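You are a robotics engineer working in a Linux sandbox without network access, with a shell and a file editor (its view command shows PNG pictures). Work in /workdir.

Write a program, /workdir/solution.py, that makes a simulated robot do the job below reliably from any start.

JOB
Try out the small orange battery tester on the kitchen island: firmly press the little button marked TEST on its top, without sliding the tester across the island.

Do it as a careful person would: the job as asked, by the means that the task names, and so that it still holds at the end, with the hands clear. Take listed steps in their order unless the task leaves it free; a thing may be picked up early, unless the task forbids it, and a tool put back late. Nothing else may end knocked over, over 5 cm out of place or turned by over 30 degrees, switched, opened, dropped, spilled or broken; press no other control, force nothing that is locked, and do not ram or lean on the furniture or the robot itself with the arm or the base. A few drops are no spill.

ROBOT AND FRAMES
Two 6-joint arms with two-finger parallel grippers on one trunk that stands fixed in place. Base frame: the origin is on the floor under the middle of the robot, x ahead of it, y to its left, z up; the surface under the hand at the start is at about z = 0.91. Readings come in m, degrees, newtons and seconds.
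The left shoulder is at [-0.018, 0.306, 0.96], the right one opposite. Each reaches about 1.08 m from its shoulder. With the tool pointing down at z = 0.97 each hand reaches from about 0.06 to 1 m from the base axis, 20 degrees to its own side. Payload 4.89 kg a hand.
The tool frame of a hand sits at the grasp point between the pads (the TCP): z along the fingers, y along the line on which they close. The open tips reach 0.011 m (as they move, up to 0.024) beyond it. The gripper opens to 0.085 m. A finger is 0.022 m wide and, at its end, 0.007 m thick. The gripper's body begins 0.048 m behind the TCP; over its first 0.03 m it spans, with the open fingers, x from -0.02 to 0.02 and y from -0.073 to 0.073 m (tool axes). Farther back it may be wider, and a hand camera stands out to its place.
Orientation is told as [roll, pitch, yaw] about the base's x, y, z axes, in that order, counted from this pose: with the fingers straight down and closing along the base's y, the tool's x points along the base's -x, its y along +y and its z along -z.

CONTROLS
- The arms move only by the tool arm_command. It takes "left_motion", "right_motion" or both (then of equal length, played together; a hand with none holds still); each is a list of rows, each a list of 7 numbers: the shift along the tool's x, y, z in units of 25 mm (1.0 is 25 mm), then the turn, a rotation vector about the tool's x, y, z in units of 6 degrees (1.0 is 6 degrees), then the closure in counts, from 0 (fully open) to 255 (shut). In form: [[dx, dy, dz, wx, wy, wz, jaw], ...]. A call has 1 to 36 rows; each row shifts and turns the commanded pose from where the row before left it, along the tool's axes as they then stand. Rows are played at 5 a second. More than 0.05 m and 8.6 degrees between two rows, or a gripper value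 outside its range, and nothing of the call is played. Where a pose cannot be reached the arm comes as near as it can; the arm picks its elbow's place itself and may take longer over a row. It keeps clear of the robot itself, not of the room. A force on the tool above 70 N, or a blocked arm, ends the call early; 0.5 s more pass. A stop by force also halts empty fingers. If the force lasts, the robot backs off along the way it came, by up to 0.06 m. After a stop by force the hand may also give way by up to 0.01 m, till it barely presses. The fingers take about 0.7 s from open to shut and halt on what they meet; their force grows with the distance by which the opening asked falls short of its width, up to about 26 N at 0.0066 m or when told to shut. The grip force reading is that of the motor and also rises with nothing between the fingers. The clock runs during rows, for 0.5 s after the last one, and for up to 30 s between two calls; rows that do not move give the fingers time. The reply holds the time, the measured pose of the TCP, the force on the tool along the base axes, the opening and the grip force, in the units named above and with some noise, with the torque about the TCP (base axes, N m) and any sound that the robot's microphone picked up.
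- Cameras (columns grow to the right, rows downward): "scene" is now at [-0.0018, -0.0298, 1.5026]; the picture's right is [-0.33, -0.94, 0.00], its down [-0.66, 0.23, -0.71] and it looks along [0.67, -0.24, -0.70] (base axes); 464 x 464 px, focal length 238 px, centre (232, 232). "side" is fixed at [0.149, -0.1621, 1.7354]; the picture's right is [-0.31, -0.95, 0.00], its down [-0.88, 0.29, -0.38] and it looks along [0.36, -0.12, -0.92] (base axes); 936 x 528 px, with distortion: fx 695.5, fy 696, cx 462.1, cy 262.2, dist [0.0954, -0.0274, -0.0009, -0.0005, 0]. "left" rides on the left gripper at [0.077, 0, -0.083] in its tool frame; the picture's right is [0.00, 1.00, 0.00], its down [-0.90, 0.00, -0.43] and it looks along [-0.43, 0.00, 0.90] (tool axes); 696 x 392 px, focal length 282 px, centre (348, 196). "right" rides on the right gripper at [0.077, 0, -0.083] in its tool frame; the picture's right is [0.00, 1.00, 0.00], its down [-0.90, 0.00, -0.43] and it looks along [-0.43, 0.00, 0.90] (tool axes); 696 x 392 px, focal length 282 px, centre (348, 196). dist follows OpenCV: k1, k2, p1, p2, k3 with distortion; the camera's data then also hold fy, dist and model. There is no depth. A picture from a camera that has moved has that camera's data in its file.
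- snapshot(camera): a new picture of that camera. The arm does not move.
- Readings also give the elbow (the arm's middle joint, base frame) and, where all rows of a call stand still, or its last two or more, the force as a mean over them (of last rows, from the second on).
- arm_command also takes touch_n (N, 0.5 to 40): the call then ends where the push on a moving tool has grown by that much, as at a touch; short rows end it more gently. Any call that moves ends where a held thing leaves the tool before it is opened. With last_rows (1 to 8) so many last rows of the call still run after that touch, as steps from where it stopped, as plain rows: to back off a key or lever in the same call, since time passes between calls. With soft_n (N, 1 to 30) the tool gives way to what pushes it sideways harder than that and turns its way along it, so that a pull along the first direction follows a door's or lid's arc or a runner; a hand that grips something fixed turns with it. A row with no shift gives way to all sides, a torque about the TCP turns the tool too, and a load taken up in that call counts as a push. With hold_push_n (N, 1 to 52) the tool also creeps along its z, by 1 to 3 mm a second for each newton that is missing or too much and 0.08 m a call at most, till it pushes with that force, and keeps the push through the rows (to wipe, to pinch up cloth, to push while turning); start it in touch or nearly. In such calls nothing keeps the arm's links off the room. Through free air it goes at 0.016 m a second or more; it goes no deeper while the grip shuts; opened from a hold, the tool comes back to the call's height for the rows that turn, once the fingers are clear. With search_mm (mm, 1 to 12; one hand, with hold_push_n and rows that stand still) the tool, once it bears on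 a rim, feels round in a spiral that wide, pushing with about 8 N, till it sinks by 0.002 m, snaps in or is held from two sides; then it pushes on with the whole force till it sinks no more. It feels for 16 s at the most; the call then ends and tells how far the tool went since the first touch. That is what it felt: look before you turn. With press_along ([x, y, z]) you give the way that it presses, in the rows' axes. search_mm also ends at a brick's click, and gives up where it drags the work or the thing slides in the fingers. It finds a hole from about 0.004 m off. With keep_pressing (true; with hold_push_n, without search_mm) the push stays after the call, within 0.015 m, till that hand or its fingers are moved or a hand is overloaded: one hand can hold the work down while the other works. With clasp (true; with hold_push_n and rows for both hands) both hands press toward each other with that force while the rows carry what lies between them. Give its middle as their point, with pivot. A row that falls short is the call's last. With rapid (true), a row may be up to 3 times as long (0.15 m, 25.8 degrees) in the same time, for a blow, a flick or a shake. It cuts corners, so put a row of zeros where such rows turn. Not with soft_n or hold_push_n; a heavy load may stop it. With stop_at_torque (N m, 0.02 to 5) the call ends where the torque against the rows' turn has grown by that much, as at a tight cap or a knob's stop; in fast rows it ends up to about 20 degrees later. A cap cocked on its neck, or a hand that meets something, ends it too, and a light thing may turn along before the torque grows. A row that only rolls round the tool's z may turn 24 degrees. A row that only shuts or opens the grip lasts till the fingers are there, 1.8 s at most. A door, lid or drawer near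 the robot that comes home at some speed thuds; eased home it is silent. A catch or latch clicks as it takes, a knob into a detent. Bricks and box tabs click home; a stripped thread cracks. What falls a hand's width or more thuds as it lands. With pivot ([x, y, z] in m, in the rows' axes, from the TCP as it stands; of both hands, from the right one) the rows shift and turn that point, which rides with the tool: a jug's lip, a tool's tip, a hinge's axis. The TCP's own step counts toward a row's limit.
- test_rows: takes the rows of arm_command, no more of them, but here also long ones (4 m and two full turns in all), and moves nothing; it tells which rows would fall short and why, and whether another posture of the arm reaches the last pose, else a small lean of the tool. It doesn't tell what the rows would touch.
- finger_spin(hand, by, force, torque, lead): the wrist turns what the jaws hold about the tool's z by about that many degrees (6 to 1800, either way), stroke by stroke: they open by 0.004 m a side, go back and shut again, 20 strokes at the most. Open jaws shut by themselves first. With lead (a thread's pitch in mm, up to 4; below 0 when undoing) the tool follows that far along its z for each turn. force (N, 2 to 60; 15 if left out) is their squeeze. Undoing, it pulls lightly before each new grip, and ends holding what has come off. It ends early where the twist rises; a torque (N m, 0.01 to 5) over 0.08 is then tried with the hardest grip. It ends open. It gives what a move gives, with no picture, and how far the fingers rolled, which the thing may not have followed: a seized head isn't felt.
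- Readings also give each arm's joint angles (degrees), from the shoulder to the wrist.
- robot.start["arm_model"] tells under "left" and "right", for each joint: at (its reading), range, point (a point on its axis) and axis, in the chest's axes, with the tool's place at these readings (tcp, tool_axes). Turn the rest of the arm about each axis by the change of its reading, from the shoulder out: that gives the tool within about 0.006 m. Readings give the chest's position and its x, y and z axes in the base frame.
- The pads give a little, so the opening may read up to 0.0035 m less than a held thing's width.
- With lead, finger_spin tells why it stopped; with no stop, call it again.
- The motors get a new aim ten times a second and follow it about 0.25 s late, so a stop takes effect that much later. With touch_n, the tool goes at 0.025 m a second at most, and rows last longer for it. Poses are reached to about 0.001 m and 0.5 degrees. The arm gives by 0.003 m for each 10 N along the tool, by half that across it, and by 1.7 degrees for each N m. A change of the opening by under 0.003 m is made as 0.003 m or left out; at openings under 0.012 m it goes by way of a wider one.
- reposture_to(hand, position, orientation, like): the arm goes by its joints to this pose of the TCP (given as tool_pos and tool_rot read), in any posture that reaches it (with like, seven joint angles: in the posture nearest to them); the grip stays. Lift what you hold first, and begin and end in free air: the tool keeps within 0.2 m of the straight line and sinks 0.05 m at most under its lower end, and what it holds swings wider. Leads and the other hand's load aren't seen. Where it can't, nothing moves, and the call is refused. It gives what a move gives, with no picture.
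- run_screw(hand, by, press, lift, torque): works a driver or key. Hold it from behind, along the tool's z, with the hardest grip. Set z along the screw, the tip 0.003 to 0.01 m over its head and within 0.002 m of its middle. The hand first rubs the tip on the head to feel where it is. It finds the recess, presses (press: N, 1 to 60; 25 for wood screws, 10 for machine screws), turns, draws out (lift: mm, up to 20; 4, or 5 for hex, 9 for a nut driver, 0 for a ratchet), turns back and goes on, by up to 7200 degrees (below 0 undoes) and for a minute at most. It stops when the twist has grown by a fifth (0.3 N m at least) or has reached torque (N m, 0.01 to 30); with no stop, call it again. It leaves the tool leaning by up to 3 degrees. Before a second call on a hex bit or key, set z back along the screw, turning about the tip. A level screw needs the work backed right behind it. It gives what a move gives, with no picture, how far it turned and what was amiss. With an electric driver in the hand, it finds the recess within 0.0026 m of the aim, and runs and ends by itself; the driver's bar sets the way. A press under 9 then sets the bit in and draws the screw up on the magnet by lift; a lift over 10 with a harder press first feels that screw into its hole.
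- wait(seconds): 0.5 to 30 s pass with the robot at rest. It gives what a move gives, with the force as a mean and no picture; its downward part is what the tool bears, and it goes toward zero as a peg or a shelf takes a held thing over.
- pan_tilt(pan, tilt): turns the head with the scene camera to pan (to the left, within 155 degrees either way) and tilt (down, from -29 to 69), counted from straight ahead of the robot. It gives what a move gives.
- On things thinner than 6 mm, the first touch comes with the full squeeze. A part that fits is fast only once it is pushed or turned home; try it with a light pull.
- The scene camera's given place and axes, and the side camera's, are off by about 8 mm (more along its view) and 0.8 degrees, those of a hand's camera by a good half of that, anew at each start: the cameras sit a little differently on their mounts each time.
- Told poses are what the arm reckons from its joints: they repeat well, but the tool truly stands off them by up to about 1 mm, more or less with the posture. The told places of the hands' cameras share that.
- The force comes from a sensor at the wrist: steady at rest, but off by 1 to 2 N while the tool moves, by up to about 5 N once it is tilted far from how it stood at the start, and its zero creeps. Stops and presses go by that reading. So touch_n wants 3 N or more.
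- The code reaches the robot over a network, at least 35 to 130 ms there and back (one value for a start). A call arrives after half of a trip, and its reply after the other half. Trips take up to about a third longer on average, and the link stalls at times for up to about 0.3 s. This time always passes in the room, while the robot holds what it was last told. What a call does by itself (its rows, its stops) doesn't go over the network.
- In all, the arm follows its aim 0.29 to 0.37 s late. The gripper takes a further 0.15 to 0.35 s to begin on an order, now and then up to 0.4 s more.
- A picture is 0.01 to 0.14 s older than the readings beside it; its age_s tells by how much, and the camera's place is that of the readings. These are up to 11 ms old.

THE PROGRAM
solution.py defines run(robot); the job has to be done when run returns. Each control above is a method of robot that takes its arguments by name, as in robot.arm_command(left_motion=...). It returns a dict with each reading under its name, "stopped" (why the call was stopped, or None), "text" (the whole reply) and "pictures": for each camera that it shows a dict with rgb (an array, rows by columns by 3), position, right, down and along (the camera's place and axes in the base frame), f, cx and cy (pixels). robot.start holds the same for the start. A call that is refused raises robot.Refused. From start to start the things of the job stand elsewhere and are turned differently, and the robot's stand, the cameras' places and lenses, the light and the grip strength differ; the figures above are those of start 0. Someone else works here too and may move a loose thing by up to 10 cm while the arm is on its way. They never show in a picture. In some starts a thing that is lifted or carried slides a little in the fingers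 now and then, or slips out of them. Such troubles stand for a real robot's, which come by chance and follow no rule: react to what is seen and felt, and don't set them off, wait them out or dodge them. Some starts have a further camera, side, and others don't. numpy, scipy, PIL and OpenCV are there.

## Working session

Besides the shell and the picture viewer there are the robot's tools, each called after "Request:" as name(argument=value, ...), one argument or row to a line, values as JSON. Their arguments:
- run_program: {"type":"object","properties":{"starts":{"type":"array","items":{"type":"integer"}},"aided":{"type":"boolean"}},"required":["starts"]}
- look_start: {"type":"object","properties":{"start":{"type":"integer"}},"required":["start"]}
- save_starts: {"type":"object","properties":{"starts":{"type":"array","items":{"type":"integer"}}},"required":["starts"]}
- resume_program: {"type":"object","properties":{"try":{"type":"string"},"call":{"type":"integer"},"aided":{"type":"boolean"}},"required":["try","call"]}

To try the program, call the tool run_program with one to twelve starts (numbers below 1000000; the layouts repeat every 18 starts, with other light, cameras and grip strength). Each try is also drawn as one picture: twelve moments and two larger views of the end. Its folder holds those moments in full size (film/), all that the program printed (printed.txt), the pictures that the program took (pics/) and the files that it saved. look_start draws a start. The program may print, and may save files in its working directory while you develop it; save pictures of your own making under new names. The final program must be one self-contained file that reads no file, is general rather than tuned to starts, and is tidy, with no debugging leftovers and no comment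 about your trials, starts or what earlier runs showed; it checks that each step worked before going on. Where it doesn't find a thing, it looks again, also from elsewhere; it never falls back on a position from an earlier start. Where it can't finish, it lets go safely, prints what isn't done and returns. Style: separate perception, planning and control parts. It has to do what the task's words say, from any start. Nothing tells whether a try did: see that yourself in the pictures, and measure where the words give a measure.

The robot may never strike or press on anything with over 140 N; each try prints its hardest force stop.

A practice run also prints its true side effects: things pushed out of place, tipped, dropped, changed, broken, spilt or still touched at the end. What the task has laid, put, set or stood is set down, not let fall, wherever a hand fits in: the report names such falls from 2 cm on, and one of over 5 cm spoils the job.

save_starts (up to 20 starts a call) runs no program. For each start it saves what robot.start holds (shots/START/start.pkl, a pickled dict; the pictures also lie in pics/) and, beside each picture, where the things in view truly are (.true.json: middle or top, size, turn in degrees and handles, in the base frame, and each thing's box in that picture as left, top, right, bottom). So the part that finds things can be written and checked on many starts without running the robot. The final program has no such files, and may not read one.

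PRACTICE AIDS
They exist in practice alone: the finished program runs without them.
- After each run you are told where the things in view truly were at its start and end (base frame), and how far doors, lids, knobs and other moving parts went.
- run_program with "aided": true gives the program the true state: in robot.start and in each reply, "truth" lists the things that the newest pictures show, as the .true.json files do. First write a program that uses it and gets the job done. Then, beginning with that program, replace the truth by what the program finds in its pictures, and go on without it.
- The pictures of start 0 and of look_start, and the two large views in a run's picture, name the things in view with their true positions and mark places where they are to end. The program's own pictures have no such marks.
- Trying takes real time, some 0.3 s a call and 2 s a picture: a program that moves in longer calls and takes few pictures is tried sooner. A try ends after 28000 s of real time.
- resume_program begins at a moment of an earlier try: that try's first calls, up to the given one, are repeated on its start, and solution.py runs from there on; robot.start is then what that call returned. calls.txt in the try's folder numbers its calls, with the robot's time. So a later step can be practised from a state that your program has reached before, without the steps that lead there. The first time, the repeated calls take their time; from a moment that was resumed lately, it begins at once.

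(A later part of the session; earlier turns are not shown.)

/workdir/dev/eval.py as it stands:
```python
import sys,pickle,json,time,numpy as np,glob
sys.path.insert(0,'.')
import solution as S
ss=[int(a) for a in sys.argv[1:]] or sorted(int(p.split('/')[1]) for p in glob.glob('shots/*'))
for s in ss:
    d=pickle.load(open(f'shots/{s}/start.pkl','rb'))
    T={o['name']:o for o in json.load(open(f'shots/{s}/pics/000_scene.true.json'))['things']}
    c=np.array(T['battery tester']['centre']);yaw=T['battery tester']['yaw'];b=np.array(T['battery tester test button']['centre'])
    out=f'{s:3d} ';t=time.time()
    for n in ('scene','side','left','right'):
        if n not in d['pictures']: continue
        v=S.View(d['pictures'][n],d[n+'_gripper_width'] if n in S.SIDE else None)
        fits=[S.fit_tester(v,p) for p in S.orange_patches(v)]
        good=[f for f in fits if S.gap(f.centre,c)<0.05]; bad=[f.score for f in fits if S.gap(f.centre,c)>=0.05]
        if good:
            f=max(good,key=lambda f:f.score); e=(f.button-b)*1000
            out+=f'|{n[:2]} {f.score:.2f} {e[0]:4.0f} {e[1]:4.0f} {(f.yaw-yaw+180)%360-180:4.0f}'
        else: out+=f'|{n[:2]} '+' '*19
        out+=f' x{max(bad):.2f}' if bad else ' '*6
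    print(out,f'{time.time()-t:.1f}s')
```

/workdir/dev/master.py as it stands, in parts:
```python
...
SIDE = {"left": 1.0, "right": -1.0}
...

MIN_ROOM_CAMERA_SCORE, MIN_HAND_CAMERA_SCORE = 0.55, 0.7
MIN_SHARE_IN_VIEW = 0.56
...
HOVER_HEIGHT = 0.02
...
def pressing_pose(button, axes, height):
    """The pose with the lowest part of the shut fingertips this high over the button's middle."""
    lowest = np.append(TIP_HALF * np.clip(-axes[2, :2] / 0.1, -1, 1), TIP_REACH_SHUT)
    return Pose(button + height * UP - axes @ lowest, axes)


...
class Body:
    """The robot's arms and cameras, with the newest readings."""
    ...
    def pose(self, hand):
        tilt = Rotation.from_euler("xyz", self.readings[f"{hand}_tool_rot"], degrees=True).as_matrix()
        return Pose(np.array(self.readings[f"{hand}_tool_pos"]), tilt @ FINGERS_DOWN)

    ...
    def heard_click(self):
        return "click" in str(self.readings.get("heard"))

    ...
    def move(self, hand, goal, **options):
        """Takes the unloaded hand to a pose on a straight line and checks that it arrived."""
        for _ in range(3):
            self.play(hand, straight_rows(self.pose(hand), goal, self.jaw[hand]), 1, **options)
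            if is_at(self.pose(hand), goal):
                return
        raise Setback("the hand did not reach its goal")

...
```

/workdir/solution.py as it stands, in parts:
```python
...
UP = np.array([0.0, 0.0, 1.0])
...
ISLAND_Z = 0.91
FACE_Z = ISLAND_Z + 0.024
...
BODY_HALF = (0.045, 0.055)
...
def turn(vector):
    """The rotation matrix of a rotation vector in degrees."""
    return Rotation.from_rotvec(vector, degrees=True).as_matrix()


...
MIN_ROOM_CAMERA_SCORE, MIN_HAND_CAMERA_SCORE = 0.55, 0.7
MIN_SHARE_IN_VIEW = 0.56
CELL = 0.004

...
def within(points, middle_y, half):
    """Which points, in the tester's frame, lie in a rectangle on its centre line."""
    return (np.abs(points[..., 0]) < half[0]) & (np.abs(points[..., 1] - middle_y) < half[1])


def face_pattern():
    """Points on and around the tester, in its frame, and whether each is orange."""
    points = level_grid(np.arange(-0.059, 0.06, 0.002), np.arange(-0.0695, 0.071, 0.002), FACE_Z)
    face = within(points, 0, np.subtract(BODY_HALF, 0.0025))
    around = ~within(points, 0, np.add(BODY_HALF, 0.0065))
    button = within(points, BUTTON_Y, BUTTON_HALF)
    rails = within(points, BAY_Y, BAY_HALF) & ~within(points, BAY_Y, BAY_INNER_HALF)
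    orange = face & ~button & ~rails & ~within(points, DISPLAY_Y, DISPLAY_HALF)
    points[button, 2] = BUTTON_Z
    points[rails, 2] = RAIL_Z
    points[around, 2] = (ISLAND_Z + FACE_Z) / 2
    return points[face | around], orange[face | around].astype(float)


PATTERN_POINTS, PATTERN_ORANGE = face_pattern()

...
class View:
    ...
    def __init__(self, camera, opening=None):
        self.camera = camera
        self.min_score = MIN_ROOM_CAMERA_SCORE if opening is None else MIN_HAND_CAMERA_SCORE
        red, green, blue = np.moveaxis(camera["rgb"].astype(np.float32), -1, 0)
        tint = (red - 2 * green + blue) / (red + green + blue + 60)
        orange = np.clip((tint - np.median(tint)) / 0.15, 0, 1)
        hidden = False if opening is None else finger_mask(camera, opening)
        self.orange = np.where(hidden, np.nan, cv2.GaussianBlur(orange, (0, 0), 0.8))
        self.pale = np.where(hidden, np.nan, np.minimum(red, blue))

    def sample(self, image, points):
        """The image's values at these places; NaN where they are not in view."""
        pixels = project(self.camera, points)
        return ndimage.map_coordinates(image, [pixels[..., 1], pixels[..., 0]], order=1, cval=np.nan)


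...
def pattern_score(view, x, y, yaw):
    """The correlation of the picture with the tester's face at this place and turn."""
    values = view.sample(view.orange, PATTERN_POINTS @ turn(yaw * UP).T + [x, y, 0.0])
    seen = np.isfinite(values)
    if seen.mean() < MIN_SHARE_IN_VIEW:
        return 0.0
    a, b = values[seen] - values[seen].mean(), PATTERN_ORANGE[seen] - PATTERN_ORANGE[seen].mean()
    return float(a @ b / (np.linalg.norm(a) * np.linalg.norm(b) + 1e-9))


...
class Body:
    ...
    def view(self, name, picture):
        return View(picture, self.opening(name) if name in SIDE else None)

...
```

View /workdir/dev/t.png

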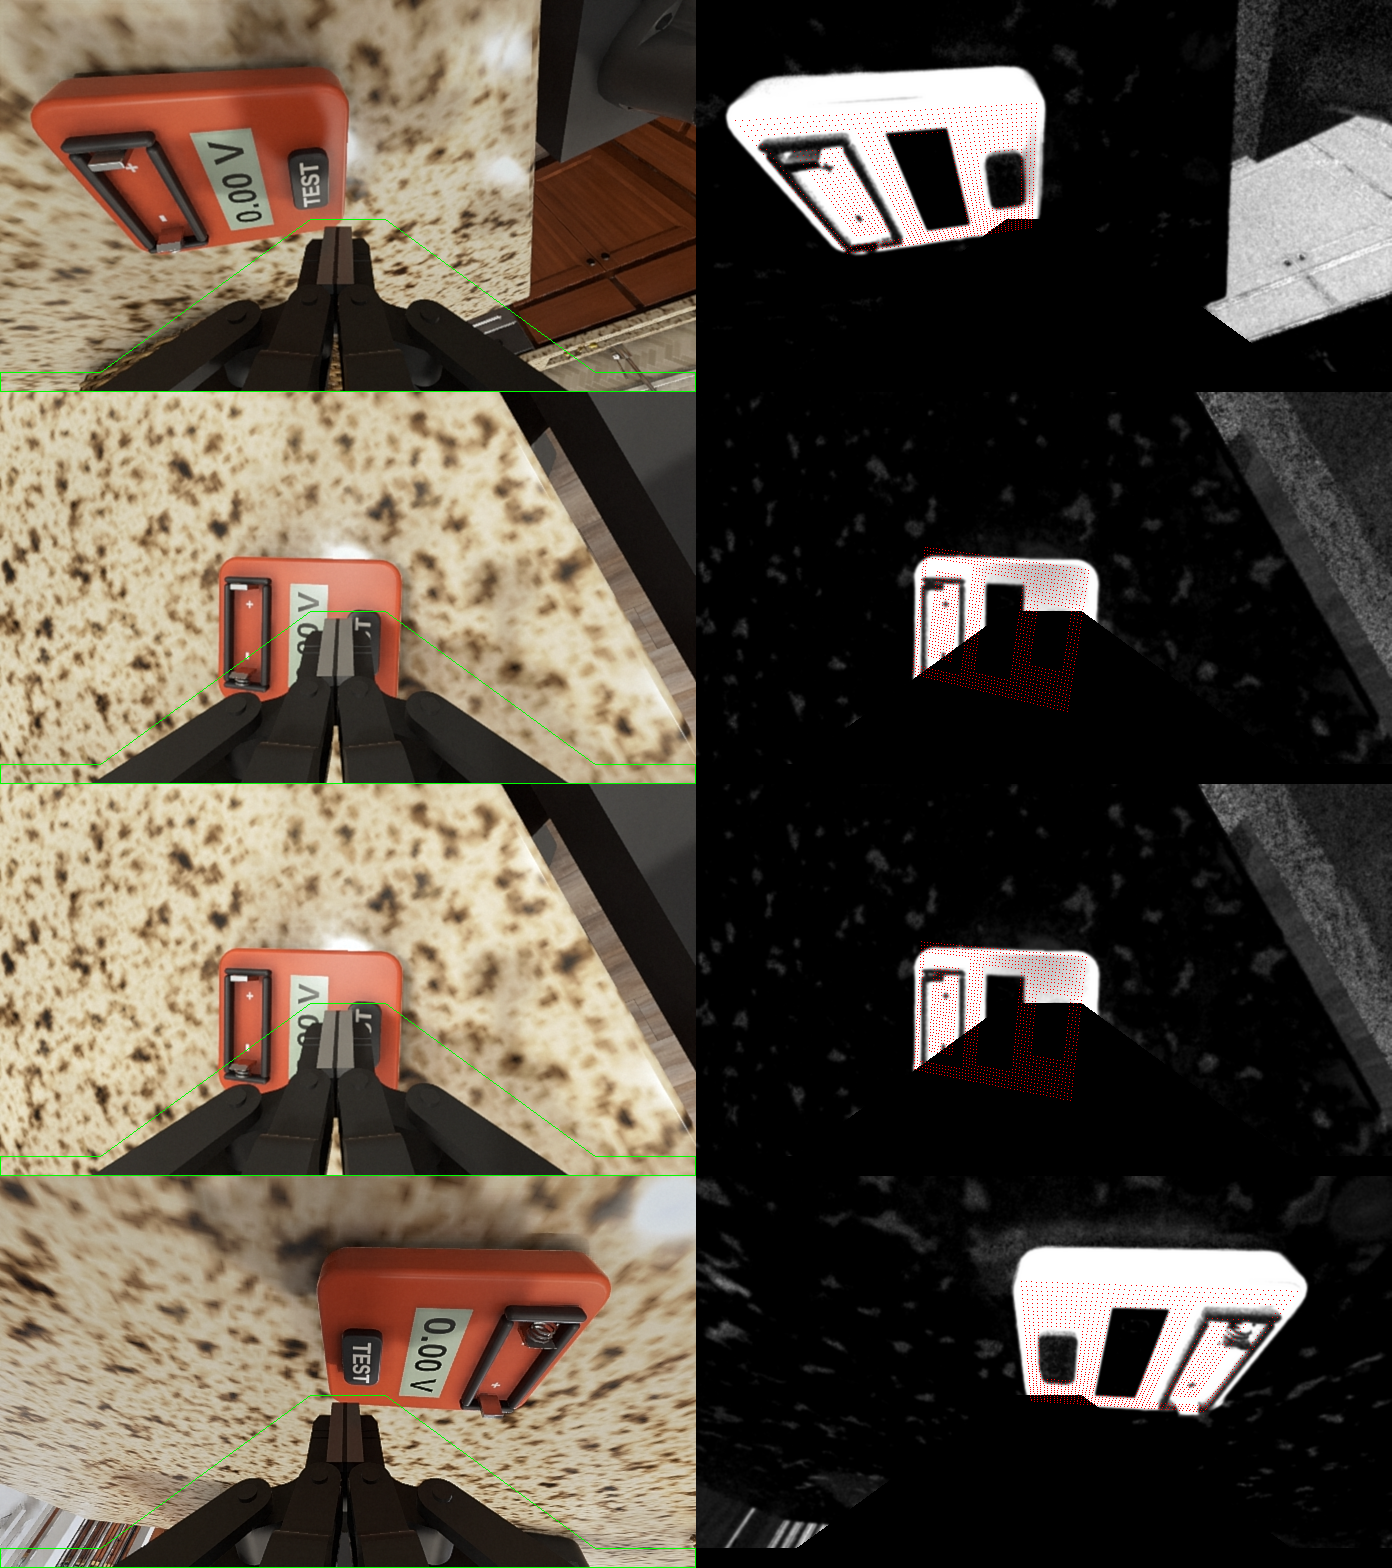

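```bash
cd /workdir && python3 - <<'EOF'
s=open('solution.py').read()
s=s.replace('''def face_pattern():
    """Points on and around the tester, in its frame, and whether each is orange."""''','''def face_pattern():
    """Points on and around the tester, in its frame: how each stands out from it, and whether it is orange."""''')
s=s.replace("around = ~within(points, 0, np.add(BODY_HALF, 0.0065))","around = ~within(points, 0, np.add(BODY_HALF, 0.005))")
s=s.replace('''    points[around, 2] = (ISLAND_Z + FACE_Z) / 2
    return points[face | around], orange[face | around].astype(float)


PATTERN_POINTS, PATTERN_ORANGE = face_pattern()''','''    points, orange = points[face | around], orange[face | around]
    outward = points[:, :2] - np.clip(points[:, :2], np.negative(BODY_HALF), BODY_HALF)
    return points, outward, orange.astype(float)


PATTERN_POINTS, PATTERN_OUTWARD, PATTERN_ORANGE = face_pattern()''')
s=s.replace('''    values = view.sample(view.orange, PATTERN_POINTS @ turn(yaw * UP).T + [x, y, 0.0])
    seen = np.isfinite(values)
    if seen.mean() < MIN_SHARE_IN_VIEW:
''','''    axes, origin = turn(yaw * UP), np.array([x, y, 0.0])
    to_eye = (view.camera["position"] - origin) @ axes - PATTERN_POINTS
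    before_wall = np.sum(PATTERN_OUTWARD * to_eye[:, :2], axis=1) > 0
    points = PATTERN_POINTS - np.outer(before_wall, (FACE_Z - ISLAND_Z) * UP)
    values = view.sample(view.orange, origin + points @ axes.T)
    seen = np.isfinite(values)
    if seen.mean() < view.min_share:
''')
s=s.replace('''MIN_SHARE_IN_VIEW = 0.56
''','''MIN_SHARE_FAR, MIN_SHARE_NEAR, NEAR_CAMERA_Z = 0.6, 0.45, ISLAND_Z + 0.2
''')
s=s.replace('''        red, green, blue = np.moveaxis''','''        self.min_share = MIN_SHARE_NEAR if camera["position"][2] < NEAR_CAMERA_Z else MIN_SHARE_FAR
        red, green, blue = np.moveaxis''')
s=s.replace("ISLAND_Z + 0.2\n","ISLAND_Z + 0.26\n")
open('solution.py','w').write(s)
EOF
python3 dev/hov.py 006_start1 006_start0 006_start13 006_start8 005_start5 005_start2; python3 dev/eval.py; python3 dev/false.py | head -20
```

```text
006_start1/pics/006_left.json 0.84 1.0 [405.8 233.5] 240 1.33
006_start1/pics/011_left.json 0.87 0.89 [411.5 235.6] 241 1.12
006_start1/pics/013_left.json 0.9 0.77 [407.1 233.2] 241 1.1
006_start1/pics/016_left.json 0.87 0.89 [411.5 235.6] 241 1.12
006_start1/pics/018_left.json 0.87 0.56 [410.7 235.5] 241 1.07
006_start1/pics/038_left.json 0.87 0.56 [410.7 235.7] 241 1.07
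006_start1/pics/044_left.json 0.84 1.0 [406.1 233.6] 240 1.33
006_start1/pics/049_left.json 0.88 0.96 [408.6 236.1] 240 1.09
006_start1/pics/051_left.json 0.94 0.68 [403.6 234.3] 241 1.11
006_start1/pics/054_left.json 0.88 0.97 [408.7 235.9] 240 1.09
006_start1/pics/056_left.json 0.85 0.9 [408.8 235.2] 240 1.04
006_start1/pics/075_left.json 0.85 0.9 [408.7 235.3] 240 1.03
006_start1/pics/081_left.json 0.84 1.0 [405.9 233.4] 240 1.34
006_start1/pics/086_left.json 0.87 0.86 [410.5 234.2] 241 1.14
006_start1/pics/088_left.json 0.9 0.7 [406.1 232.2] 241 1.12
006_start1/pics/090_left.json 0.87 0.87 [410.3 234.4] 241 1.14
006_start1/pics/093_left.json 0.87 0.5 [411.5 234.8] 241 1.09
006_start1/pics/094_left.json 0.87 0.5 [411.4 234.7] 241 1.09
006_start1/pics/111_left.json 0.87 0.5 [411.3 235. ] 241 1.09
006_start0/pics/007_right.json 0.86 1.0 [ 482.3 -234.6] 11 1.33
006_start0/pics/012_right.json 0.88 0.97 [ 483.4 -232.6] 11 1.08
006_start0/pics/014_right.json 0.89 0.98 [ 483.2 -229.3] 371 1.09
006_start0/pics/017_right.json 0.88 0.98 [ 483.6 -232.2] 371 1.08
006_start0/pics/019_right.json 0.85 0.9 [ 484.4 -231.2] 11 1.03
006_start0/pics/038_right.json 0.85 0.91 [ 484.2 -231.3] 11 1.03
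006_start0/pics/044_right.json 0.85 1.0 [ 482.1 -234.8] 371 1.33
006_start0/pics/049_right.json 0.88 0.9 [ 483.7 -232. ] 371 1.11
006_start0/pics/051_right.json 0.88 0.96 [ 483.4 -228.3] 11 1.13
006_start0/pics/054_right.json 0.88 0.91 [ 483.8 -232. ] 11 1.11
006_start0/pics/057_right.json 0.86 0.76 [ 484. -232.] 11 1.05
006_start0/pics/076_right.json 0.86 0.77 [ 483.9 -231.9] 371 1.05
006_start0/pics/083_right.json 0.85 1.0 [ 482.2 -234.8] 371 1.33
006_start0/pics/087_right.json 0.89 0.84 [ 484.8 -232.3] 11 1.12
006_start0/pics/089_right.json 0.91 0.96 [ 483.7 -229.4] 11 1.1
006_start0/pics/091_right.json 0.89 0.84 [ 484.7 -232.5] 11 1.12
006_start0/pics/094_right.json 0.9 0.58 [ 485.1 -229.4] 371 1.07
006_start0/pics/111_right.json 0.9 0.57 [ 485.2 -229.3] 12 1.07
006_start13/pics/006_right.json 0.84 1.0 [690.4 -13.6] 181 1.33
006_start13/pics/011_right.json 0.88 0.96 [694.5 -13.4] 181 1.08
006_start13/pics/013_right.json 0.93 0.7 [692.2 -19.5] 181 1.09
006_start13/pics/016_right.json 0.88 0.96 [694.5 -13.8] 180 1.08
006_start13/pics/018_right.json 0.87 0.84 [696.9 -13.7] 178 1.03
006_start13/pics/038_right.json 0.87 0.84 [696.1 -13.6] 178 1.03
006_start13/pics/044_right.json 0.84 1.0 [690.8 -13.9] 181 1.33
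006_start13/pics/049_right.json 0.89 0.88 [691.7 -12.3] 180 1.11
006_start13/pics/051_right.json 0.91 0.59 [689.8 -16.9] 182 1.14
006_start13/pics/054_right.json 0.89 0.87 [691.7 -12.2] 181 1.11
006_start13/pics/056_right.json 0.92 0.59 [692.7 -12. ] 181 1.06
006_start13/pics/075_right.json 0.92 0.59 [692.4 -11.9] 181 1.06
006_start13/pics/082_right.json 0.84 1.0 [691.  -13.4] 181 1.33
006_start13/pics/086_right.json 0.89 0.9 [691.7 -13.7] 180 1.11
006_start13/pics/088_right.json 0.91 0.77 [691.5 -20.8] 181 1.09
006_start13/pics/090_right.json 0.89 0.9 [691.5 -13.8] 180 1.12
006_start13/pics/093_right.json 0.9 0.57 [692.1 -14.2] 180 1.06
006_start13/pics/111_right.json 0.9 0.58 [692.  -14.3] 180 1.06
006_start8/pics/006_left.json 0.87 1.0 [360.6 203. ] 144 1.33
006_start8/pics/011_left.json 0.88 0.95 [362.  203.5] 145 1.09
006_start8/pics/013_left.json 0.89 0.99 [361.2 201.6] 144 1.08
006_start8/pics/016_left.json 0.88 0.95 [362.1 203.3] 145 1.09
006_start8/pics/018_left.json 0.88 0.87 [363.5 202.3] 143 1.04
006_start8/pics/037_left.json 0.88 0.88 [363.  202.8] 143 1.04
006_start8/pics/043_left.json 0.86 1.0 [360.4 203. ] 145 1.33
006_start8/pics/048_left.json 0.91 0.84 [362.5 203.7] 145 1.13
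006_start8/pics/050_left.json 0.91 0.94 [360.6 201.7] 145 1.11
006_start8/pics/053_left.json 0.91 0.83 [362.2 203.6] 145 1.13
006_start8/pics/055_left.json 0.93 0.53 [362.6 202.1] 144 1.08
006_start8/pics/074_left.json 0.93 0.55 [362.4 202.1] 144 1.08
006_start8/pics/080_left.json 0.87 1.0 [360.4 202.9] 145 1.33
006_start8/pics/084_left.json 0.89 0.94 [361.7 203.1] 144 1.1
006_start8/pics/086_left.json 0.9 0.96 [360.6 201. ] 144 1.12
006_start8/pics/089_left.json 0.89 0.94 [362.2 203.2] 144 1.1
006_start8/pics/091_left.json 0.88 0.83 [363.2 202.1] 143 1.04
006_start8/pics/108_left.json 0.88 0.84 [362.2 202.2] 144 1.04
005_start5/pics/006_right.json 0.83 1.0 [ 404.  -171.9] 169 1.33
005_start5/pics/011_right.json 0.89 0.9 [ 404.5 -172.3] 169 1.13
005_start5/pics/013_right.json 0.91 0.95 [ 408.  -170.6] 169 1.13
005_start5/pics/016_right.json 0.89 0.9 [ 404.4 -172.2] 169 1.13
005_start5/pics/018_right.json 0.87 0.68 [ 405.1 -173.5] 169 1.07
005_start5/pics/035_right.json 0.87 0.67 [ 405.3 -173.7] 169 1.07
005_start2/pics/007_right.json 0.83 1.0 [572.7 -86.3] 21 1.33
005_start2/pics/011_right.json 0.9 0.91 [572.4 -85.7] 21 1.13
005_start2/pics/013_right.json 0.9 0.95 [575.1 -83.9] 21 1.13
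005_start2/pics/016_right.json 0.9 0.91 [572.8 -85.4] 21 1.13
005_start2/pics/018_right.json 0.89 0.71 [572.6 -84.9] 21 1.07
005_start2/pics/037_right.json 0.89 0.72 [572.9 -84.9] 21 1.07
  0 |sc 0.77   -4   11   -3 x0.51|si 0.90  -14   -1   -1 x0.46|le 0.86    3   -6   -0 x0.47|ri 0.86   -4   -2   -1 x0.38 6.9s
  1 |sc 0.77    6    4    0 x0.29|si 0.86    1    1   -1 x0.38|le 0.88    2  -11   -1 x0.47|ri 0.87    5    2    1 x0.21 3.8s
  2 |sc 0.69   -8   13   -0 x0.45|si 0.88    1    2   -0 x0.43|le 0.84    1   -2    0 x0.17|ri 0.61  -36    7  -93 x0.47 3.6s
  3 |sc 0.75   -4   -1   -1 x0.45|si 0.90    6   -2   -0 x0.40|le 0.86    1   -1   -1 x0.57|ri 0.88  -13    5   -1 x0.53 4.2s
  4 |sc 0.78    8   17    1 x0.40|si 0.89   -4   -2   -0 x0.51|le 0.84   -1   -0   -0 x0.44|ri 0.86    7   -5    1 x0.39 4.5s
  5 |sc 0.75    2   10   -0 x0.43|si 0.87   -1   -4    0 x0.49|le 0.88   -3   -1   -0 x0.22|ri 0.87   -1    2   -1 x0.54 5.6s
  6 |sc 0.81   -4   -3    1 x0.44|si 0.86    3    5    1 x0.33|le 0.87    1   -1    0      |ri 0.40   28  -14   -1 x0.54 2.8s
  7 |sc 0.77   40   -2   -1 x0.47|si 0.88   -1   -4   -1      |le 0.88   -4    0   -1 x0.51|ri 0.89   -0   -2   -0 x0.45 3.4s
  8 |sc 0.78    3    4    1 x0.34|si 0.86    8    3   -0 x0.29|le 0.57  -42    9   95 x0.48|ri 0.59  -31  -52  177 x0.31 4.9s
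  9 |sc 0.79  -11   11    1 x0.47|si 0.87    4    1    1 x0.39|le 0.89   -3   -5    1 x0.29|ri                     x0.45 4.7s
 10 |sc 0.74    9   10   -1 x0.48|si 0.82    7    2   -0 x0.46|le 0.89   -3    1    1      |ri 0.81    5   -1   -5 x0.48 4.4s
 11 |sc 0.77  -15    7    1 x0.45|si 0.85   -5   -5    0 x0.24|le 0.88   -0   -6    0 x0.34|ri 0.86    3   -1   -0 x0.43 4.3s
 12 |sc 0.73   -8    2    0 x0.36|si 0.89   -1   -6    0 x0.49|le 0.84   -9   10    1 x0.38|ri 0.62   -7  -17  -16 x0.46 3.8s
 13 |sc 0.75    3  -12    1 x0.48|si 0.90    3  -11    0 x0.52|le                     x0.39|ri 0.87    3   -1    1 x0.47 4.7s
 14 |sc 0.75   11    5    2 x0.47|si 0.88   -2   -5    0 x0.48|le 0.89    2   -1   -0 x0.42|ri 0.88    2    1    1 x0.49 5.0s
 15 |sc 0.73    3   13    0 x0.48|si 0.90    9   -6    0 x0.45|le 0.90    1    1   -1 x0.39|ri 0.89    2   -0   -1       5.1s
 16 |sc 0.73   -5   15    0 x0.44|si 0.89  -11   -6    0      |le 0.86   -2    1   -0      |ri 0.90   -8   -5   -1 x0.42 3.9s
 17 |sc 0.80    1   13    0 x0.44|si 0.90  -15   13   -0 x0.50|le 0.87    2    0   -0 x0.53|ri                           3.2s
 18 |sc 0.76   -7   13   -1 x0.44|si 0.88   13   -9   -0 x0.51|le 0.89   -4  -12   -1 x0.33|ri 0.88   -3   10   -0 x0.52 4.7s
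 19 |sc 0.78    2   12    1 x0.44|si 0.91   -0    3    1 x0.32|le 0.87    4   -6    0 x0.48|ri 0.85   -2   -3    1 x0.40 5.8s
 20 |sc 0.77   14    6   -0 x0.47|si 0.89   -9    1   -0      |le 0.87    2   -7    0 x0.34|ri 0.87    1    1   -0 x0.37 2.9s
 21 |sc 0.75   -9    4   -1 x0.45|si 0.89    4    7   -1 x0.35|le 0.88    2   -3    0 x0.42|ri 0.88    5   -4   -1 x0.33 4.3s
 22 |sc 0.80    6    4   -1 x0.44|si 0.91    7    1    0 x0.47|le 0.85   -5   -0   -0 x0.42|ri 0.86    5    5    0 x0.51 4.4s
 23 |sc 0.78    3   -3   -1 x0.45|si 0.89    1   -4    1      |le 0.89    1    4    0      |ri 0.60    1    0   21 x0.52 3.8s
 24 |sc 0.79    8   -6   -0 x0.41|si 0.91   -8    6    0 x0.43|le 0.87    2   -6   -0 x0.29|ri 0.88    6    2   -0       4.1s
 25 |sc 0.78    7   -1   -0 x0.45|si 0.87  -10    6   -1 x0.32|le 0.85   -1    2   -1 x0.41|ri 0.90    7    1   -0 x0.46 4.2s
 26 |sc 0.77   -8   14    1 x0.48|si 0.85   -9   14    1 x0.44|le                     x0.34|ri 0.85    6   -2    1 x0.37 5.3s
 27 |sc 0.76   -3   -5   -0 x0.43|si 0.83    4   -2    1 x0.42|le 0.87    2    2    0 x0.35|ri                     x0.52 3.8s
 28 |sc 0.79    8    3   -0 x0.49|si 0.86   -5   -0    0 x0.52|le                     x0.50|ri                     x0.54 5.3s
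 29 |sc 0.76    6   15    1 x0.46|si 0.88   -6    2    1 x0.45|le 0.88    0    4   -0 x0.47|ri 0.39  -11  -60  159 x0.43 4.0s
 30 |sc 0.73   -7    2   -1 x0.42|si 0.88    4    2    1 x0.46|le 0.88    2   -3    1 x0.25|ri 0.85   -4   -1   -0 x0.50 4.2s
 31 |sc 0.75    1   -5    0 x0.47|si 0.90    2    0    1 x0.52|le 0.89   -2   -5    0 x0.49|ri 0.81   -0  -61 -180 x0.47 6.0s
 32 |sc 0.74  -12    2    2 x0.44|si 0.87    6    1    1 x0.37|le 0.95    7   11    1 x0.60|ri 0.87   -3   -2   -0 x0.45 3.4s
 33 |sc 0.59  -55   50  175 x0.31|si 0.87    5    6   -1 x0.38|le 0.87   -4   -1   -0 x0.51|ri 0.86    1   -8   -1 x0.55 5.3s
 34 |sc 0.74   24   -3    1 x0.47|si 0.91    4    1   -1      |le 0.89    3   -1    0 x0.40|ri 0.88   -0   -2   -1 x0.41 3.1s
 35 |sc 0.80   -2  -10   -0 x0.44|si 0.87    1   -3    0 x0.50|le 0.87   -3    4   -1      |ri 0.90   -2    4   -0 x0.46 3.0s
2 right 0.61 [ 0.57 -0.07  0.  ] share 0.58 btn 0.48 disp 0.66 orange-cover 0.47
3 left 0.57 [ 0.68 -0.55  0.  ] share 0.58 btn 0.14 disp 0.64 orange-cover 0.61
8 left 0.57 [0.35 0.19 0.  ] share 0.60 btn 0.01 disp 0.91 orange-cover 0.49
8 right 0.59 [0.36 0.18 0.  ] share 0.60 btn 0.04 disp 0.63 orange-cover 0.46
31 right 0.81 [ 0.69 -0.04  0.  ] share 0.62 btn 1.00 disp 1.00 orange-cover 0.66
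32 left 0.6 [0.55 0.72 0.  ] share 0.60 btn 0.01 disp 0.65 orange-cover 0.62
32 left 0.59 [0.55 0.72 0.  ] share 0.58 btn 0.01 disp 0.62 orange-cover 0.55
33 right 0.55 [ 0.58 -0.55  0.  ] share 0.59 btn 0.12 disp 0.64 orange-cover 0.59
close looks
005_start8/pics/006_left.json 0.86 share 1.00 btn 1.00 disp 1.00 orange-cover 0.99
005_start8/pics/011_left.json 0.9 share 0.89 btn 1.00 disp 1.00 orange-cover 0.92
005_start8/pics/013_left.json 0.91 share 0.95 btn 1.00 disp 1.00 orange-cover 0.99
005_start8/pics/016_left.json 0.9 share 0.90 btn 1.00 disp 1.00 orange-cover 0.94
005_start8/pics/018_left.json 0.89 share 0.68 btn 0.39 disp 0.65 orange-cover 0.65
005_start8/pics/036_left.json 0.89 share 0.68 btn 0.39 disp 0.66 orange-cover 0.65
005_start5/pics/006_right.json 0.83 share 1.00 btn 1.00 disp 1.00 orange-cover 0.99
005_start5/pics/011_right.json 0.89 share 0.90 btn 1.00 disp 1.00 orange-cover 0.94
005_start5/pics/013_right.json 0.91 share 0.95 btn 1.00 disp 1.00 orange-cover 0.99
005_start5/pics/016_right.json 0.89 share 0.90 btn 1.00 disp 1.00 orange-cover 0.94
005_start5/pics/018_right.json 0.87 share 0.68 btn 0.33 disp 0.67 orange-cover 0.62
```

```bash
cd /workdir && sed -i 's/MIN_ROOM_CAMERA_SCORE, MIN_HAND_CAMERA_SCORE = 0.55, 0.7/MIN_ROOM_CAMERA_SCORE, MIN_HAND_CAMERA_SCORE = 0.6, 0.7/' solution.py && cp solution.py dev/master.py && cat > dev/hook_search.py <<'EOF'


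_run = run


def run(robot):
    global find_tester, survey
    real_find, real_survey = find_tester, survey
    state = {"n": 0, "shifted": False}

    def fake_find(views):
        state["n"] += 1
        found = real_find(views)
        if state["n"] <= 14:
            print(state["n"], views[0].camera["position"].round(2), None if found is None else (found.button[:2].round(3), round(found.score, 2)))
            return None
        return found

    def fake_survey(body, hand, tester):
        t, c = real_survey(body, hand, tester)
        if not state["shifted"]:
            state["shifted"] = True
            d = np.array([0.0, -0.08 * SIDE[hand], 0])
            t = t._replace(centre=t.centre + d, button=t.button + d)
        return t, c

    find_tester, survey = fake_find, fake_survey
    _run(robot)
EOF
cat dev/master.py dev/hook_search.py > solution.py
```

```text
(no output)
```

Request:
run_program(
  starts=[8,13,5,7],
  aided=true,
)

```text
start 8: the program ran to its end; ended at 145 s after 75 calls; force stops 0; side effects: none; picture: runs/007_start8/film.png
truly, at the start (base frame, m): battery tester test button middle [0.364, 0.2, 0.936], slid to -0.0 (shut 0.0, open 0.003); battery tester middle [0.343, 0.171, 0.928], turned 144.0 degrees; ball cap middle [0.609, 0.394, 1.158], turned 110.0 degrees; folded fleece middle [0.6, 0.41, 1.013], turned 90.0 degrees; wicker basket middle [0.6, 0.43, 0.99], turned 90.0 degrees; battery tester bay spring contact middle [0.342, 0.132, 0.941], slid to -0.0 (shut 0.0, open 0.006); island baking cabinet drawer middle [0.434, 0.28, 0.773], slid to 0.0 (shut 0.0, open 0.42)
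truly, at the end (base frame, m): battery tester test button middle [0.364, 0.2, 0.936], slid to -0.0 (shut 0.0, open 0.003); battery tester middle [0.343, 0.171, 0.928], turned 144.0 degrees; lid middle [0.58, -0.59, 1.096], turned 90.0 degrees; battery tester bay spring contact middle [0.342, 0.132, 0.941], slid to -0.0 (shut 0.0, open 0.006); drinking bottle middle [0.58, -0.59, 1.007], turned 90.0 degrees; ball cap middle [0.609, 0.394, 1.158], turned 110.0 degrees; folded fleece middle [0.6, 0.41, 1.013], turned 90.0 degrees
truly, parts that move: battery tester test button slides from 0 (shut) to 3 (open) mm: -0 at the start, -0 to 3 on the way, -0 at the end; battery tester bay spring contact slides from 0 (shut) to 6 (open) mm: -0 at the start, -0 to -0 on the way, -0 at the end; island baking cabinet drawer slides from 0 (shut) to 420 (open) mm: 0 at the start, 0 to 0 on the way, 0 at the end
1 [-0.01  0.04  1.49] (array([0.372, 0.203]), 0.86)
2 [-0.    0.    1.49] (array([0.368, 0.206]), 0.78)
3 [-0.02  0.05  1.49] (array([0.366, 0.204]), 0.78)
4 [-0.02 -0.05  1.49] (array([0.371, 0.206]), 0.82)
5 [0.01 0.   1.53] (array([0.366, 0.206]), 0.8)
6 [-0.02  0.    1.47] (array([0.37 , 0.205]), 0.78)
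7 [0.25 0.35 1.33] (array([0.36 , 0.203]), 0.85)
8 [0.42 0.3  1.33] None
9 [0.42 0.   1.34] None
10 [0.25 0.   1.33] (array([0.361, 0.204]), 0.87)
11 [ 0.26 -0.35  1.33] None
12 [ 0.42 -0.3   1.33] None
13 [0.42 0.   1.33] None
14 [0.25 0.   1.33] (array([0.369, 0.201]), 0.87)
Setback: the tester is nowhere to be seen.
Setback: the hand's camera does not show the tester where it was.
The TEST button clicked and was held down with 13 N.
The tester stayed in place.

start 13: the program ran to its end; ended at 142 s after 77 calls; force stops 0; side effects: none; picture: runs/007_start13/film.png
truly, at the start (base frame, m): battery tester test button middle [0.687, -0.014, 0.936], slid to -0.0 (shut 0.0, open 0.003); battery tester middle [0.687, -0.05, 0.928], turned 180.0 degrees; lid middle [0.63, -0.54, 1.096], turned 90.0 degrees; battery tester bay spring contact middle [0.709, -0.082, 0.941], slid to -0.0 (shut 0.0, open 0.006); drinking bottle middle [0.63, -0.54, 1.007], turned 90.0 degrees; island drawers top drawer middle [0.484, -0.351, 0.773], slid to 0.0 (shut 0.0, open 0.42); ball cap middle [0.659, 0.444, 1.158], turned 110.0 degrees; folded fleece middle [0.65, 0.46, 1.013], turned 90.0 degrees
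truly, at the end (base frame, m): battery tester test button middle [0.687, -0.014, 0.936], slid to -0.0 (shut 0.0, open 0.003); battery tester middle [0.687, -0.05, 0.928], turned 180.0 degrees; ball cap middle [0.659, 0.444, 1.158], turned 110.0 degrees; folded fleece middle [0.65, 0.46, 1.013], turned 90.0 degrees; battery tester bay spring contact middle [0.709, -0.082, 0.941], slid to -0.0 (shut 0.0, open 0.006); wicker basket middle [0.65, 0.48, 0.99], turned 90.0 degrees; tote lid middle [1.02, -0.02, 1.282], turned 90.0 degrees
truly, parts that move: battery tester test button slides from 0 (shut) to 3 (open) mm: -0 at the start, -0 to 3 on the way, -0 at the end; battery tester bay spring contact slides from 0 (shut) to 6 (open) mm: -0 at the start, -0 to -0 on the way, -0 at the end; island drawers top drawer slides from 0 (shut) to 420 (open) mm: 0 at the start, 0 to 0 on the way, 0 at the end; island baking cabinet drawer slides from 0 (shut) to 420 (open) mm: 0 at the start, 0 to 0 on the way, 0 at the end
1 [-0.    0.01  1.49] (array([ 0.69 , -0.025]), 0.9)
2 [-0.   -0.    1.49] (array([ 0.688, -0.027]), 0.75)
3 [-0.02  0.05  1.49] (array([ 0.704, -0.019]), 0.78)
4 [-0.02 -0.05  1.49] (array([ 0.666, -0.031]), 0.76)
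5 [ 0.01 -0.    1.53] (array([ 0.696, -0.032]), 0.75)
6 [-0.02  0.    1.47] (array([ 0.683, -0.022]), 0.77)
7 [0.25 0.35 1.33] None
8 [0.42 0.3  1.33] (array([ 0.687, -0.026]), 0.87)
9 [ 0.42 -0.    1.33] (array([ 0.688, -0.026]), 0.84)
10 [ 0.25 -0.    1.33] (array([ 0.687, -0.028]), 0.82)
11 [ 0.25 -0.35  1.33] None
12 [ 0.42 -0.3   1.33] (array([ 0.683, -0.015]), 0.75)
13 [ 0.42 -0.    1.34] (array([ 0.691, -0.013]), 0.83)
14 [ 0.25 -0.    1.33] (array([ 0.69 , -0.013]), 0.82)
Setback: the tester is nowhere to be seen.
Setback: the hand's camera does not show the tester where it was.
The TEST button clicked and was held down with 15 N.
The tester stayed in place.

start 5: the program ran to its end; ended at 142 s after 75 calls; force stops 0; side effects: none; picture: runs/007_start5/film.png
truly, at the start (base frame, m): battery tester test button middle [0.406, -0.167, 0.936], slid to -0.0 (shut 0.0, open 0.003); battery tester middle [0.399, -0.202, 0.928], turned 169.0 degrees; lid middle [0.58, -0.59, 1.096], turned 90.0 degrees; drinking bottle middle [0.58, -0.59, 1.007], turned 90.0 degrees; battery tester bay spring contact middle [0.415, -0.237, 0.941], slid to -0.0 (shut 0.0, open 0.006); folded fleece middle [0.6, 0.41, 1.013], turned 90.0 degrees; island baking cabinet drawer middle [0.434, 0.28, 0.773], slid to 0.0 (shut 0.0, open 0.42); wicker basket middle [0.6, 0.43, 0.99], turned 90.0 degrees
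truly, at the end (base frame, m): battery tester test button middle [0.406, -0.167, 0.936], slid to -0.0 (shut 0.0, open 0.003); battery tester middle [0.399, -0.202, 0.928], turned 169.0 degrees; ball cap middle [0.609, 0.394, 1.158], turned 110.0 degrees; folded fleece middle [0.6, 0.41, 1.013], turned 90.0 degrees; wicker basket middle [0.6, 0.43, 0.99], turned 90.0 degrees; battery tester bay spring contact middle [0.415, -0.237, 0.941], slid to -0.0 (shut 0.0, open 0.006)
truly, parts that move: battery tester test button slides from 0 (shut) to 3 (open) mm: -0 at the start, -0 to 3 on the way, -0 at the end; battery tester bay spring contact slides from 0 (shut) to 6 (open) mm: -0 at the start, -0 to -0 on the way, -0 at the end; island baking cabinet drawer slides from 0 (shut) to 420 (open) mm: 0 at the start, 0 to 0 on the way, 0 at the end; island drawers top drawer slides from 0 (shut) to 420 (open) mm: 0 at the start, 0 to 0 on the way, 0 at the end
1 [-0.02 -0.03  1.48] (array([ 0.403, -0.168]), 0.88)
2 [-0.   -0.    1.49] (array([ 0.405, -0.153]), 0.75)
3 [-0.02  0.05  1.49] (array([ 0.397, -0.151]), 0.79)
4 [-0.02 -0.05  1.49] (array([ 0.412, -0.16 ]), 0.76)
5 [ 0.01 -0.    1.53] (array([ 0.409, -0.153]), 0.78)
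6 [-0.02 -0.    1.47] (array([ 0.401, -0.153]), 0.76)
7 [0.25 0.35 1.33] None
8 [0.42 0.3  1.33] None
9 [ 0.42 -0.    1.33] (array([ 0.404, -0.167]), 0.9)
10 [ 0.25 -0.    1.33] (array([ 0.404, -0.169]), 0.89)
11 [ 0.25 -0.35  1.34] (array([ 0.405, -0.17 ]), 0.85)
12 [ 0.42 -0.3   1.33] (array([ 0.403, -0.169]), 0.86)
13 [ 0.42 -0.    1.33] (array([ 0.401, -0.173]), 0.89)
14 [ 0.25 -0.    1.33] (array([ 0.403, -0.174]), 0.85)
Setback: the tester is nowhere to be seen.
Setback: the hand's camera does not show the tester where it was.
The TEST button clicked and was held down with 14 N.
The tester stayed in place.

start 7: the program ran to its end; ended at 145 s after 75 calls; force stops 0; side effects: none; picture: runs/007_start7/film.png
truly, at the start (base frame, m): battery tester test button middle [0.429, -0.051, 0.936], slid to -0.0 (shut 0.0, open 0.003); battery tester middle [0.458, -0.072, 0.928], turned -126.0 degrees; lid middle [0.58, -0.49, 1.096], turned 90.0 degrees; battery tester bay spring contact middle [0.497, -0.073, 0.941], slid to -0.0 (shut 0.0, open 0.006); drinking bottle middle [0.58, -0.49, 1.007], turned 90.0 degrees; island drawers top drawer middle [0.434, -0.301, 0.773], slid to 0.0 (shut 0.0, open 0.42); ball cap middle [0.609, 0.494, 1.158], turned 110.0 degrees; folded fleece middle [0.6, 0.51, 1.013], turned 90.0 degrees
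truly, at the end (base frame, m): battery tester test button middle [0.429, -0.051, 0.936], slid to -0.0 (shut 0.0, open 0.003); battery tester middle [0.458, -0.072, 0.928], turned -126.0 degrees; ball cap middle [0.609, 0.494, 1.158], turned 110.0 degrees; folded fleece middle [0.6, 0.51, 1.013], turned 90.0 degrees; battery tester bay spring contact middle [0.497, -0.073, 0.941], slid to -0.0 (shut 0.0, open 0.006); wicker basket middle [0.6, 0.53, 0.99], turned 90.0 degrees
truly, parts that move: battery tester test button slides from 0 (shut) to 3 (open) mm: -0 at the start, -0 to 3 on the way, -0 at the end; battery tester bay spring contact slides from 0 (shut) to 6 (open) mm: -0 at the start, -0 to -0 on the way, -0 at the end; island drawers top drawer slides from 0 (shut) to 420 (open) mm: 0 at the start, 0 to 0 on the way, 0 at the end; island baking cabinet drawer slides from 0 (shut) to 420 (open) mm: 0 at the start, 0 to 0 on the way, 0 at the end
1 [-0.02 -0.01  1.48] (array([ 0.429, -0.053]), 0.89)
2 [-0.   -0.    1.49] (array([ 0.461, -0.047]), 0.78)
3 [-0.02  0.05  1.49] (array([ 0.444, -0.042]), 0.8)
4 [-0.02 -0.05  1.49] (array([ 0.471, -0.054]), 0.77)
5 [0.01 0.   1.53] (array([ 0.454, -0.042]), 0.79)
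6 [-0.02  0.    1.47] (array([ 0.466, -0.051]), 0.79)
7 [0.25 0.35 1.33] (array([ 0.425, -0.053]), 0.88)
8 [0.42 0.3  1.33] (array([ 0.424, -0.052]), 0.88)
9 [0.42 0.   1.33] (array([ 0.424, -0.049]), 0.89)
10 [0.25 0.   1.33] (array([ 0.426, -0.049]), 0.87)
11 [ 0.25 -0.35  1.33] (array([ 0.429, -0.054]), 0.84)
12 [ 0.42 -0.3   1.33] (array([ 0.429, -0.053]), 0.88)
13 [ 0.42 -0.    1.33] (array([ 0.428, -0.052]), 0.87)
14 [ 0.25 -0.    1.33] (array([ 0.428, -0.053]), 0.85)
Setback: the tester is nowhere to be seen.
Setback: the hand's camera does not show the tester where it was.
The TEST button clicked and was held down with 14 N.
The tester stayed in place.
```

```bash
cd /workdir && cat > dev/hook_miss.py <<'EOF'


_run = run


def run(robot):
    global take_aim
    real_aim = take_aim
    misses = [0.022, -0.022]

    def fake_aim(body, hand, tester, clutter):
        button, axes, last = real_aim(body, hand, tester, clutter)
        print("centre", (last.centre[:2] * 1000).round(1))
        if misses:
            button = button + turn(last.yaw * UP) @ [0, misses.pop(0), 0]
            body.move(hand, pressing_pose(button, axes, HOVER_HEIGHT))
        return button, axes, last

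    real_shift = Body.shift

    def shift(self, hand, by):
        real_shift(self, hand, by)
        print(f"{self.pose(hand).position[2]*1000-900:.1f}:{np.round(self.readings[hand + '_force']).astype(int).tolist()}{'c'*self.heard_click()}", end=" ")

    Body.shift = shift
    take_aim = fake_aim
    _run(robot)
EOF
cat dev/master.py dev/hook_miss.py > solution.py
```

```text
(no output)
```

Request:
run_program(
  starts=[0,5],
  aided=true,
)

```text
start 0: the program ran to its end; ended at 205 s after 106 calls; force stops 0; side effects: none; picture: runs/008_start0/film.png
truly, at the start (base frame, m): battery tester test button middle [0.489, -0.23, 0.936], slid to -0.0 (shut 0.0, open 0.003); battery tester middle [0.482, -0.195, 0.928], turned 12.0 degrees; battery tester bay spring contact middle [0.454, -0.168, 0.941], slid to -0.0 (shut 0.0, open 0.006); lid middle [0.63, -0.59, 1.096], turned 90.0 degrees; drinking bottle middle [0.63, -0.59, 1.007], turned 90.0 degrees
truly, at the end (base frame, m): battery tester test button middle [0.489, -0.228, 0.936], slid to -0.0 (shut 0.0, open 0.003); battery tester middle [0.482, -0.192, 0.928], turned 11.0 degrees; ball cap middle [0.659, 0.394, 1.158], turned 110.0 degrees; folded fleece middle [0.65, 0.41, 1.013], turned 90.0 degrees; battery tester bay spring contact middle [0.454, -0.165, 0.941], slid to -0.0 (shut 0.0, open 0.006); wicker basket middle [0.65, 0.43, 0.99], turned 90.0 degrees
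truly, parts that move: battery tester test button slides from 0 (shut) to 3 (open) mm: -0 at the start, -0 to 3 on the way, -0 at the end; battery tester bay spring contact slides from 0 (shut) to 6 (open) mm: -0 at the start, -0 to -0 on the way, -0 at the end; island drawers top drawer slides from 0 (shut) to 420 (open) mm: 0 at the start, 0 to 0 on the way, 0 at the end
centre [ 478.  -195.4]
66.8:[0, 0, 1] 65.8:[0, 0, 1] 64.1:[0, 0, 1] 62.6:[0, 0, 0] 61.6:[0, 0, 0] 59.5:[0, 0, 0] 58.6:[0, 0, -1] 57.3:[0, 0, 2] 57.3:[-1, 0, 5] 57.3:[-1, -1, 8] 57.3:[-2, -1, 12] 57.3:[-2, -1, 15] 57.3:[-4, -2, 20] 57.2:[-4, -2, 23] 57.2:[-5, -2, 27] 57.2:[-6, -2, 30] 57.2:[-6, -2, 35] 57.2:[-7, -2, 37] 57.2:[-8, -3, 42] 57.2:[-8, -3, 44] 57.2:[-9, -4, 49] 83.5:[0, 0, 0] Setback: the button did not click home.
centre [ 477.9 -195.3]
66.6:[0, 0, 0] 64.8:[0, 0, 0] 63.3:[0, 0, 0] 62.3:[0, 0, 1] 60.5:[0, 0, 0] 59.2:[0, -1, 1] 57.4:[0, -1, 0] 57.2:[0, 0, 3] 57.0:[-1, -1, 5] 56.9:[-1, -1, 11] 51.5:[0, 0, 0] 82.8:[0, 0, 0] Setback: the button did not click home.
centre [ 477.5 -192.9]
66.0:[0, 0, 1] 65.1:[1, 0, 0] 63.0:[1, 0, 1] 62.3:[0, 0, 1] 60.9:[1, 0, 3] 60.1:[1, 0, 4]c 59.2:[0, 0, 7] 59.1:[-1, 0, 9] 59.0:[-2, -1, 14] 83.1:[1, 0, 0] The TEST button clicked and was held down with 13 N.
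The tester stayed in place.

start 5: the program ran to its end; ended at 145 s after 86 calls; force stops 0; side effects: none; picture: runs/008_start5/film.png
truly, at the start (base frame, m): battery tester test button middle [0.406, -0.167, 0.936], slid to -0.0 (shut 0.0, open 0.003); battery tester middle [0.399, -0.202, 0.928], turned 169.0 degrees; lid middle [0.58, -0.59, 1.096], turned 90.0 degrees; drinking bottle middle [0.58, -0.59, 1.007], turned 90.0 degrees; battery tester bay spring contact middle [0.415, -0.237, 0.941], slid to -0.0 (shut 0.0, open 0.006); folded fleece middle [0.6, 0.41, 1.013], turned 90.0 degrees; island baking cabinet drawer middle [0.434, 0.28, 0.773], slid to 0.0 (shut 0.0, open 0.42); wicker basket middle [0.6, 0.43, 0.99], turned 90.0 degrees
truly, at the end (base frame, m): battery tester test button middle [0.406, -0.173, 0.936], slid to -0.0 (shut 0.0, open 0.003); battery tester middle [0.399, -0.208, 0.928], turned 169.0 degrees; ball cap middle [0.609, 0.394, 1.158], turned 110.0 degrees; folded fleece middle [0.6, 0.41, 1.013], turned 90.0 degrees; wicker basket middle [0.6, 0.43, 0.99], turned 90.0 degrees; battery tester bay spring contact middle [0.414, -0.244, 0.941], slid to -0.0 (shut 0.0, open 0.006)
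truly, parts that move: battery tester test button slides from 0 (shut) to 3 (open) mm: -0 at the start, -0 to 3 on the way, -0 at the end; battery tester bay spring contact slides from 0 (shut) to 6 (open) mm: -0 at the start, -0 to -0 on the way, -0 at the end; island baking cabinet drawer slides from 0 (shut) to 420 (open) mm: 0 at the start, 0 to 0 on the way, 0 at the end; island drawers top drawer slides from 0 (shut) to 420 (open) mm: 0 at the start, 0 to 0 on the way, 0 at the end
centre [ 398.2 -208.8]
66.5:[-1, 0, 1] 64.5:[-1, -1, 0] 63.4:[0, -1, 1] 61.3:[0, 0, 1] 60.3:[0, -1, 1] 58.4:[0, -1, 0] 57.6:[0, -1, 1] 57.5:[-1, -1, 6] 57.5:[-2, -1, 8] 57.5:[-3, -2, 14] 57.5:[-3, -2, 16] 57.5:[-5, -2, 21] 57.5:[-5, -3, 24] 57.4:[-6, -3, 29] 57.4:[-7, -3, 32] 57.4:[-8, -4, 37] 57.4:[-8, -4, 39] 57.4:[-9, -5, 44] 57.4:[-10, -5, 47] 82.2:[0, -1, 0] Setback: the button did not click home.
centre [ 398.2 -208.9]
66.5:[0, -1, 1] 65.5:[0, -1, 0] 63.6:[0, 0, 1] 62.4:[0, 0, 1] 60.8:[0, -1, 1] 59.8:[0, 0, 1] 57.8:[0, -1, 1] 57.5:[0, 0, 4] 57.5:[0, -1, 7] 57.4:[-1, -1, 11] 57.2:[-1, 0, 14] 57.0:[-2, 2, 19] 57.0:[0, 2, 21] 57.1:[0, 3, 23] 56.4:[0, 5, 27] 56.1:[-1, 7, 30] 56.0:[-2, 8, 32] 55.9:[-3, 9, 36] 55.6:[-3, 9, 38] 55.7:[-4, 11, 41] 53.6:[-1, 21, 40]c 53.3:[-1, 24, 42] 51.6:[-2, 7, 42] 82.8:[0, 0, 0] The TEST button clicked and was held down with 42 N.
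Not as asked: the tester has moved by 7 mm.
```

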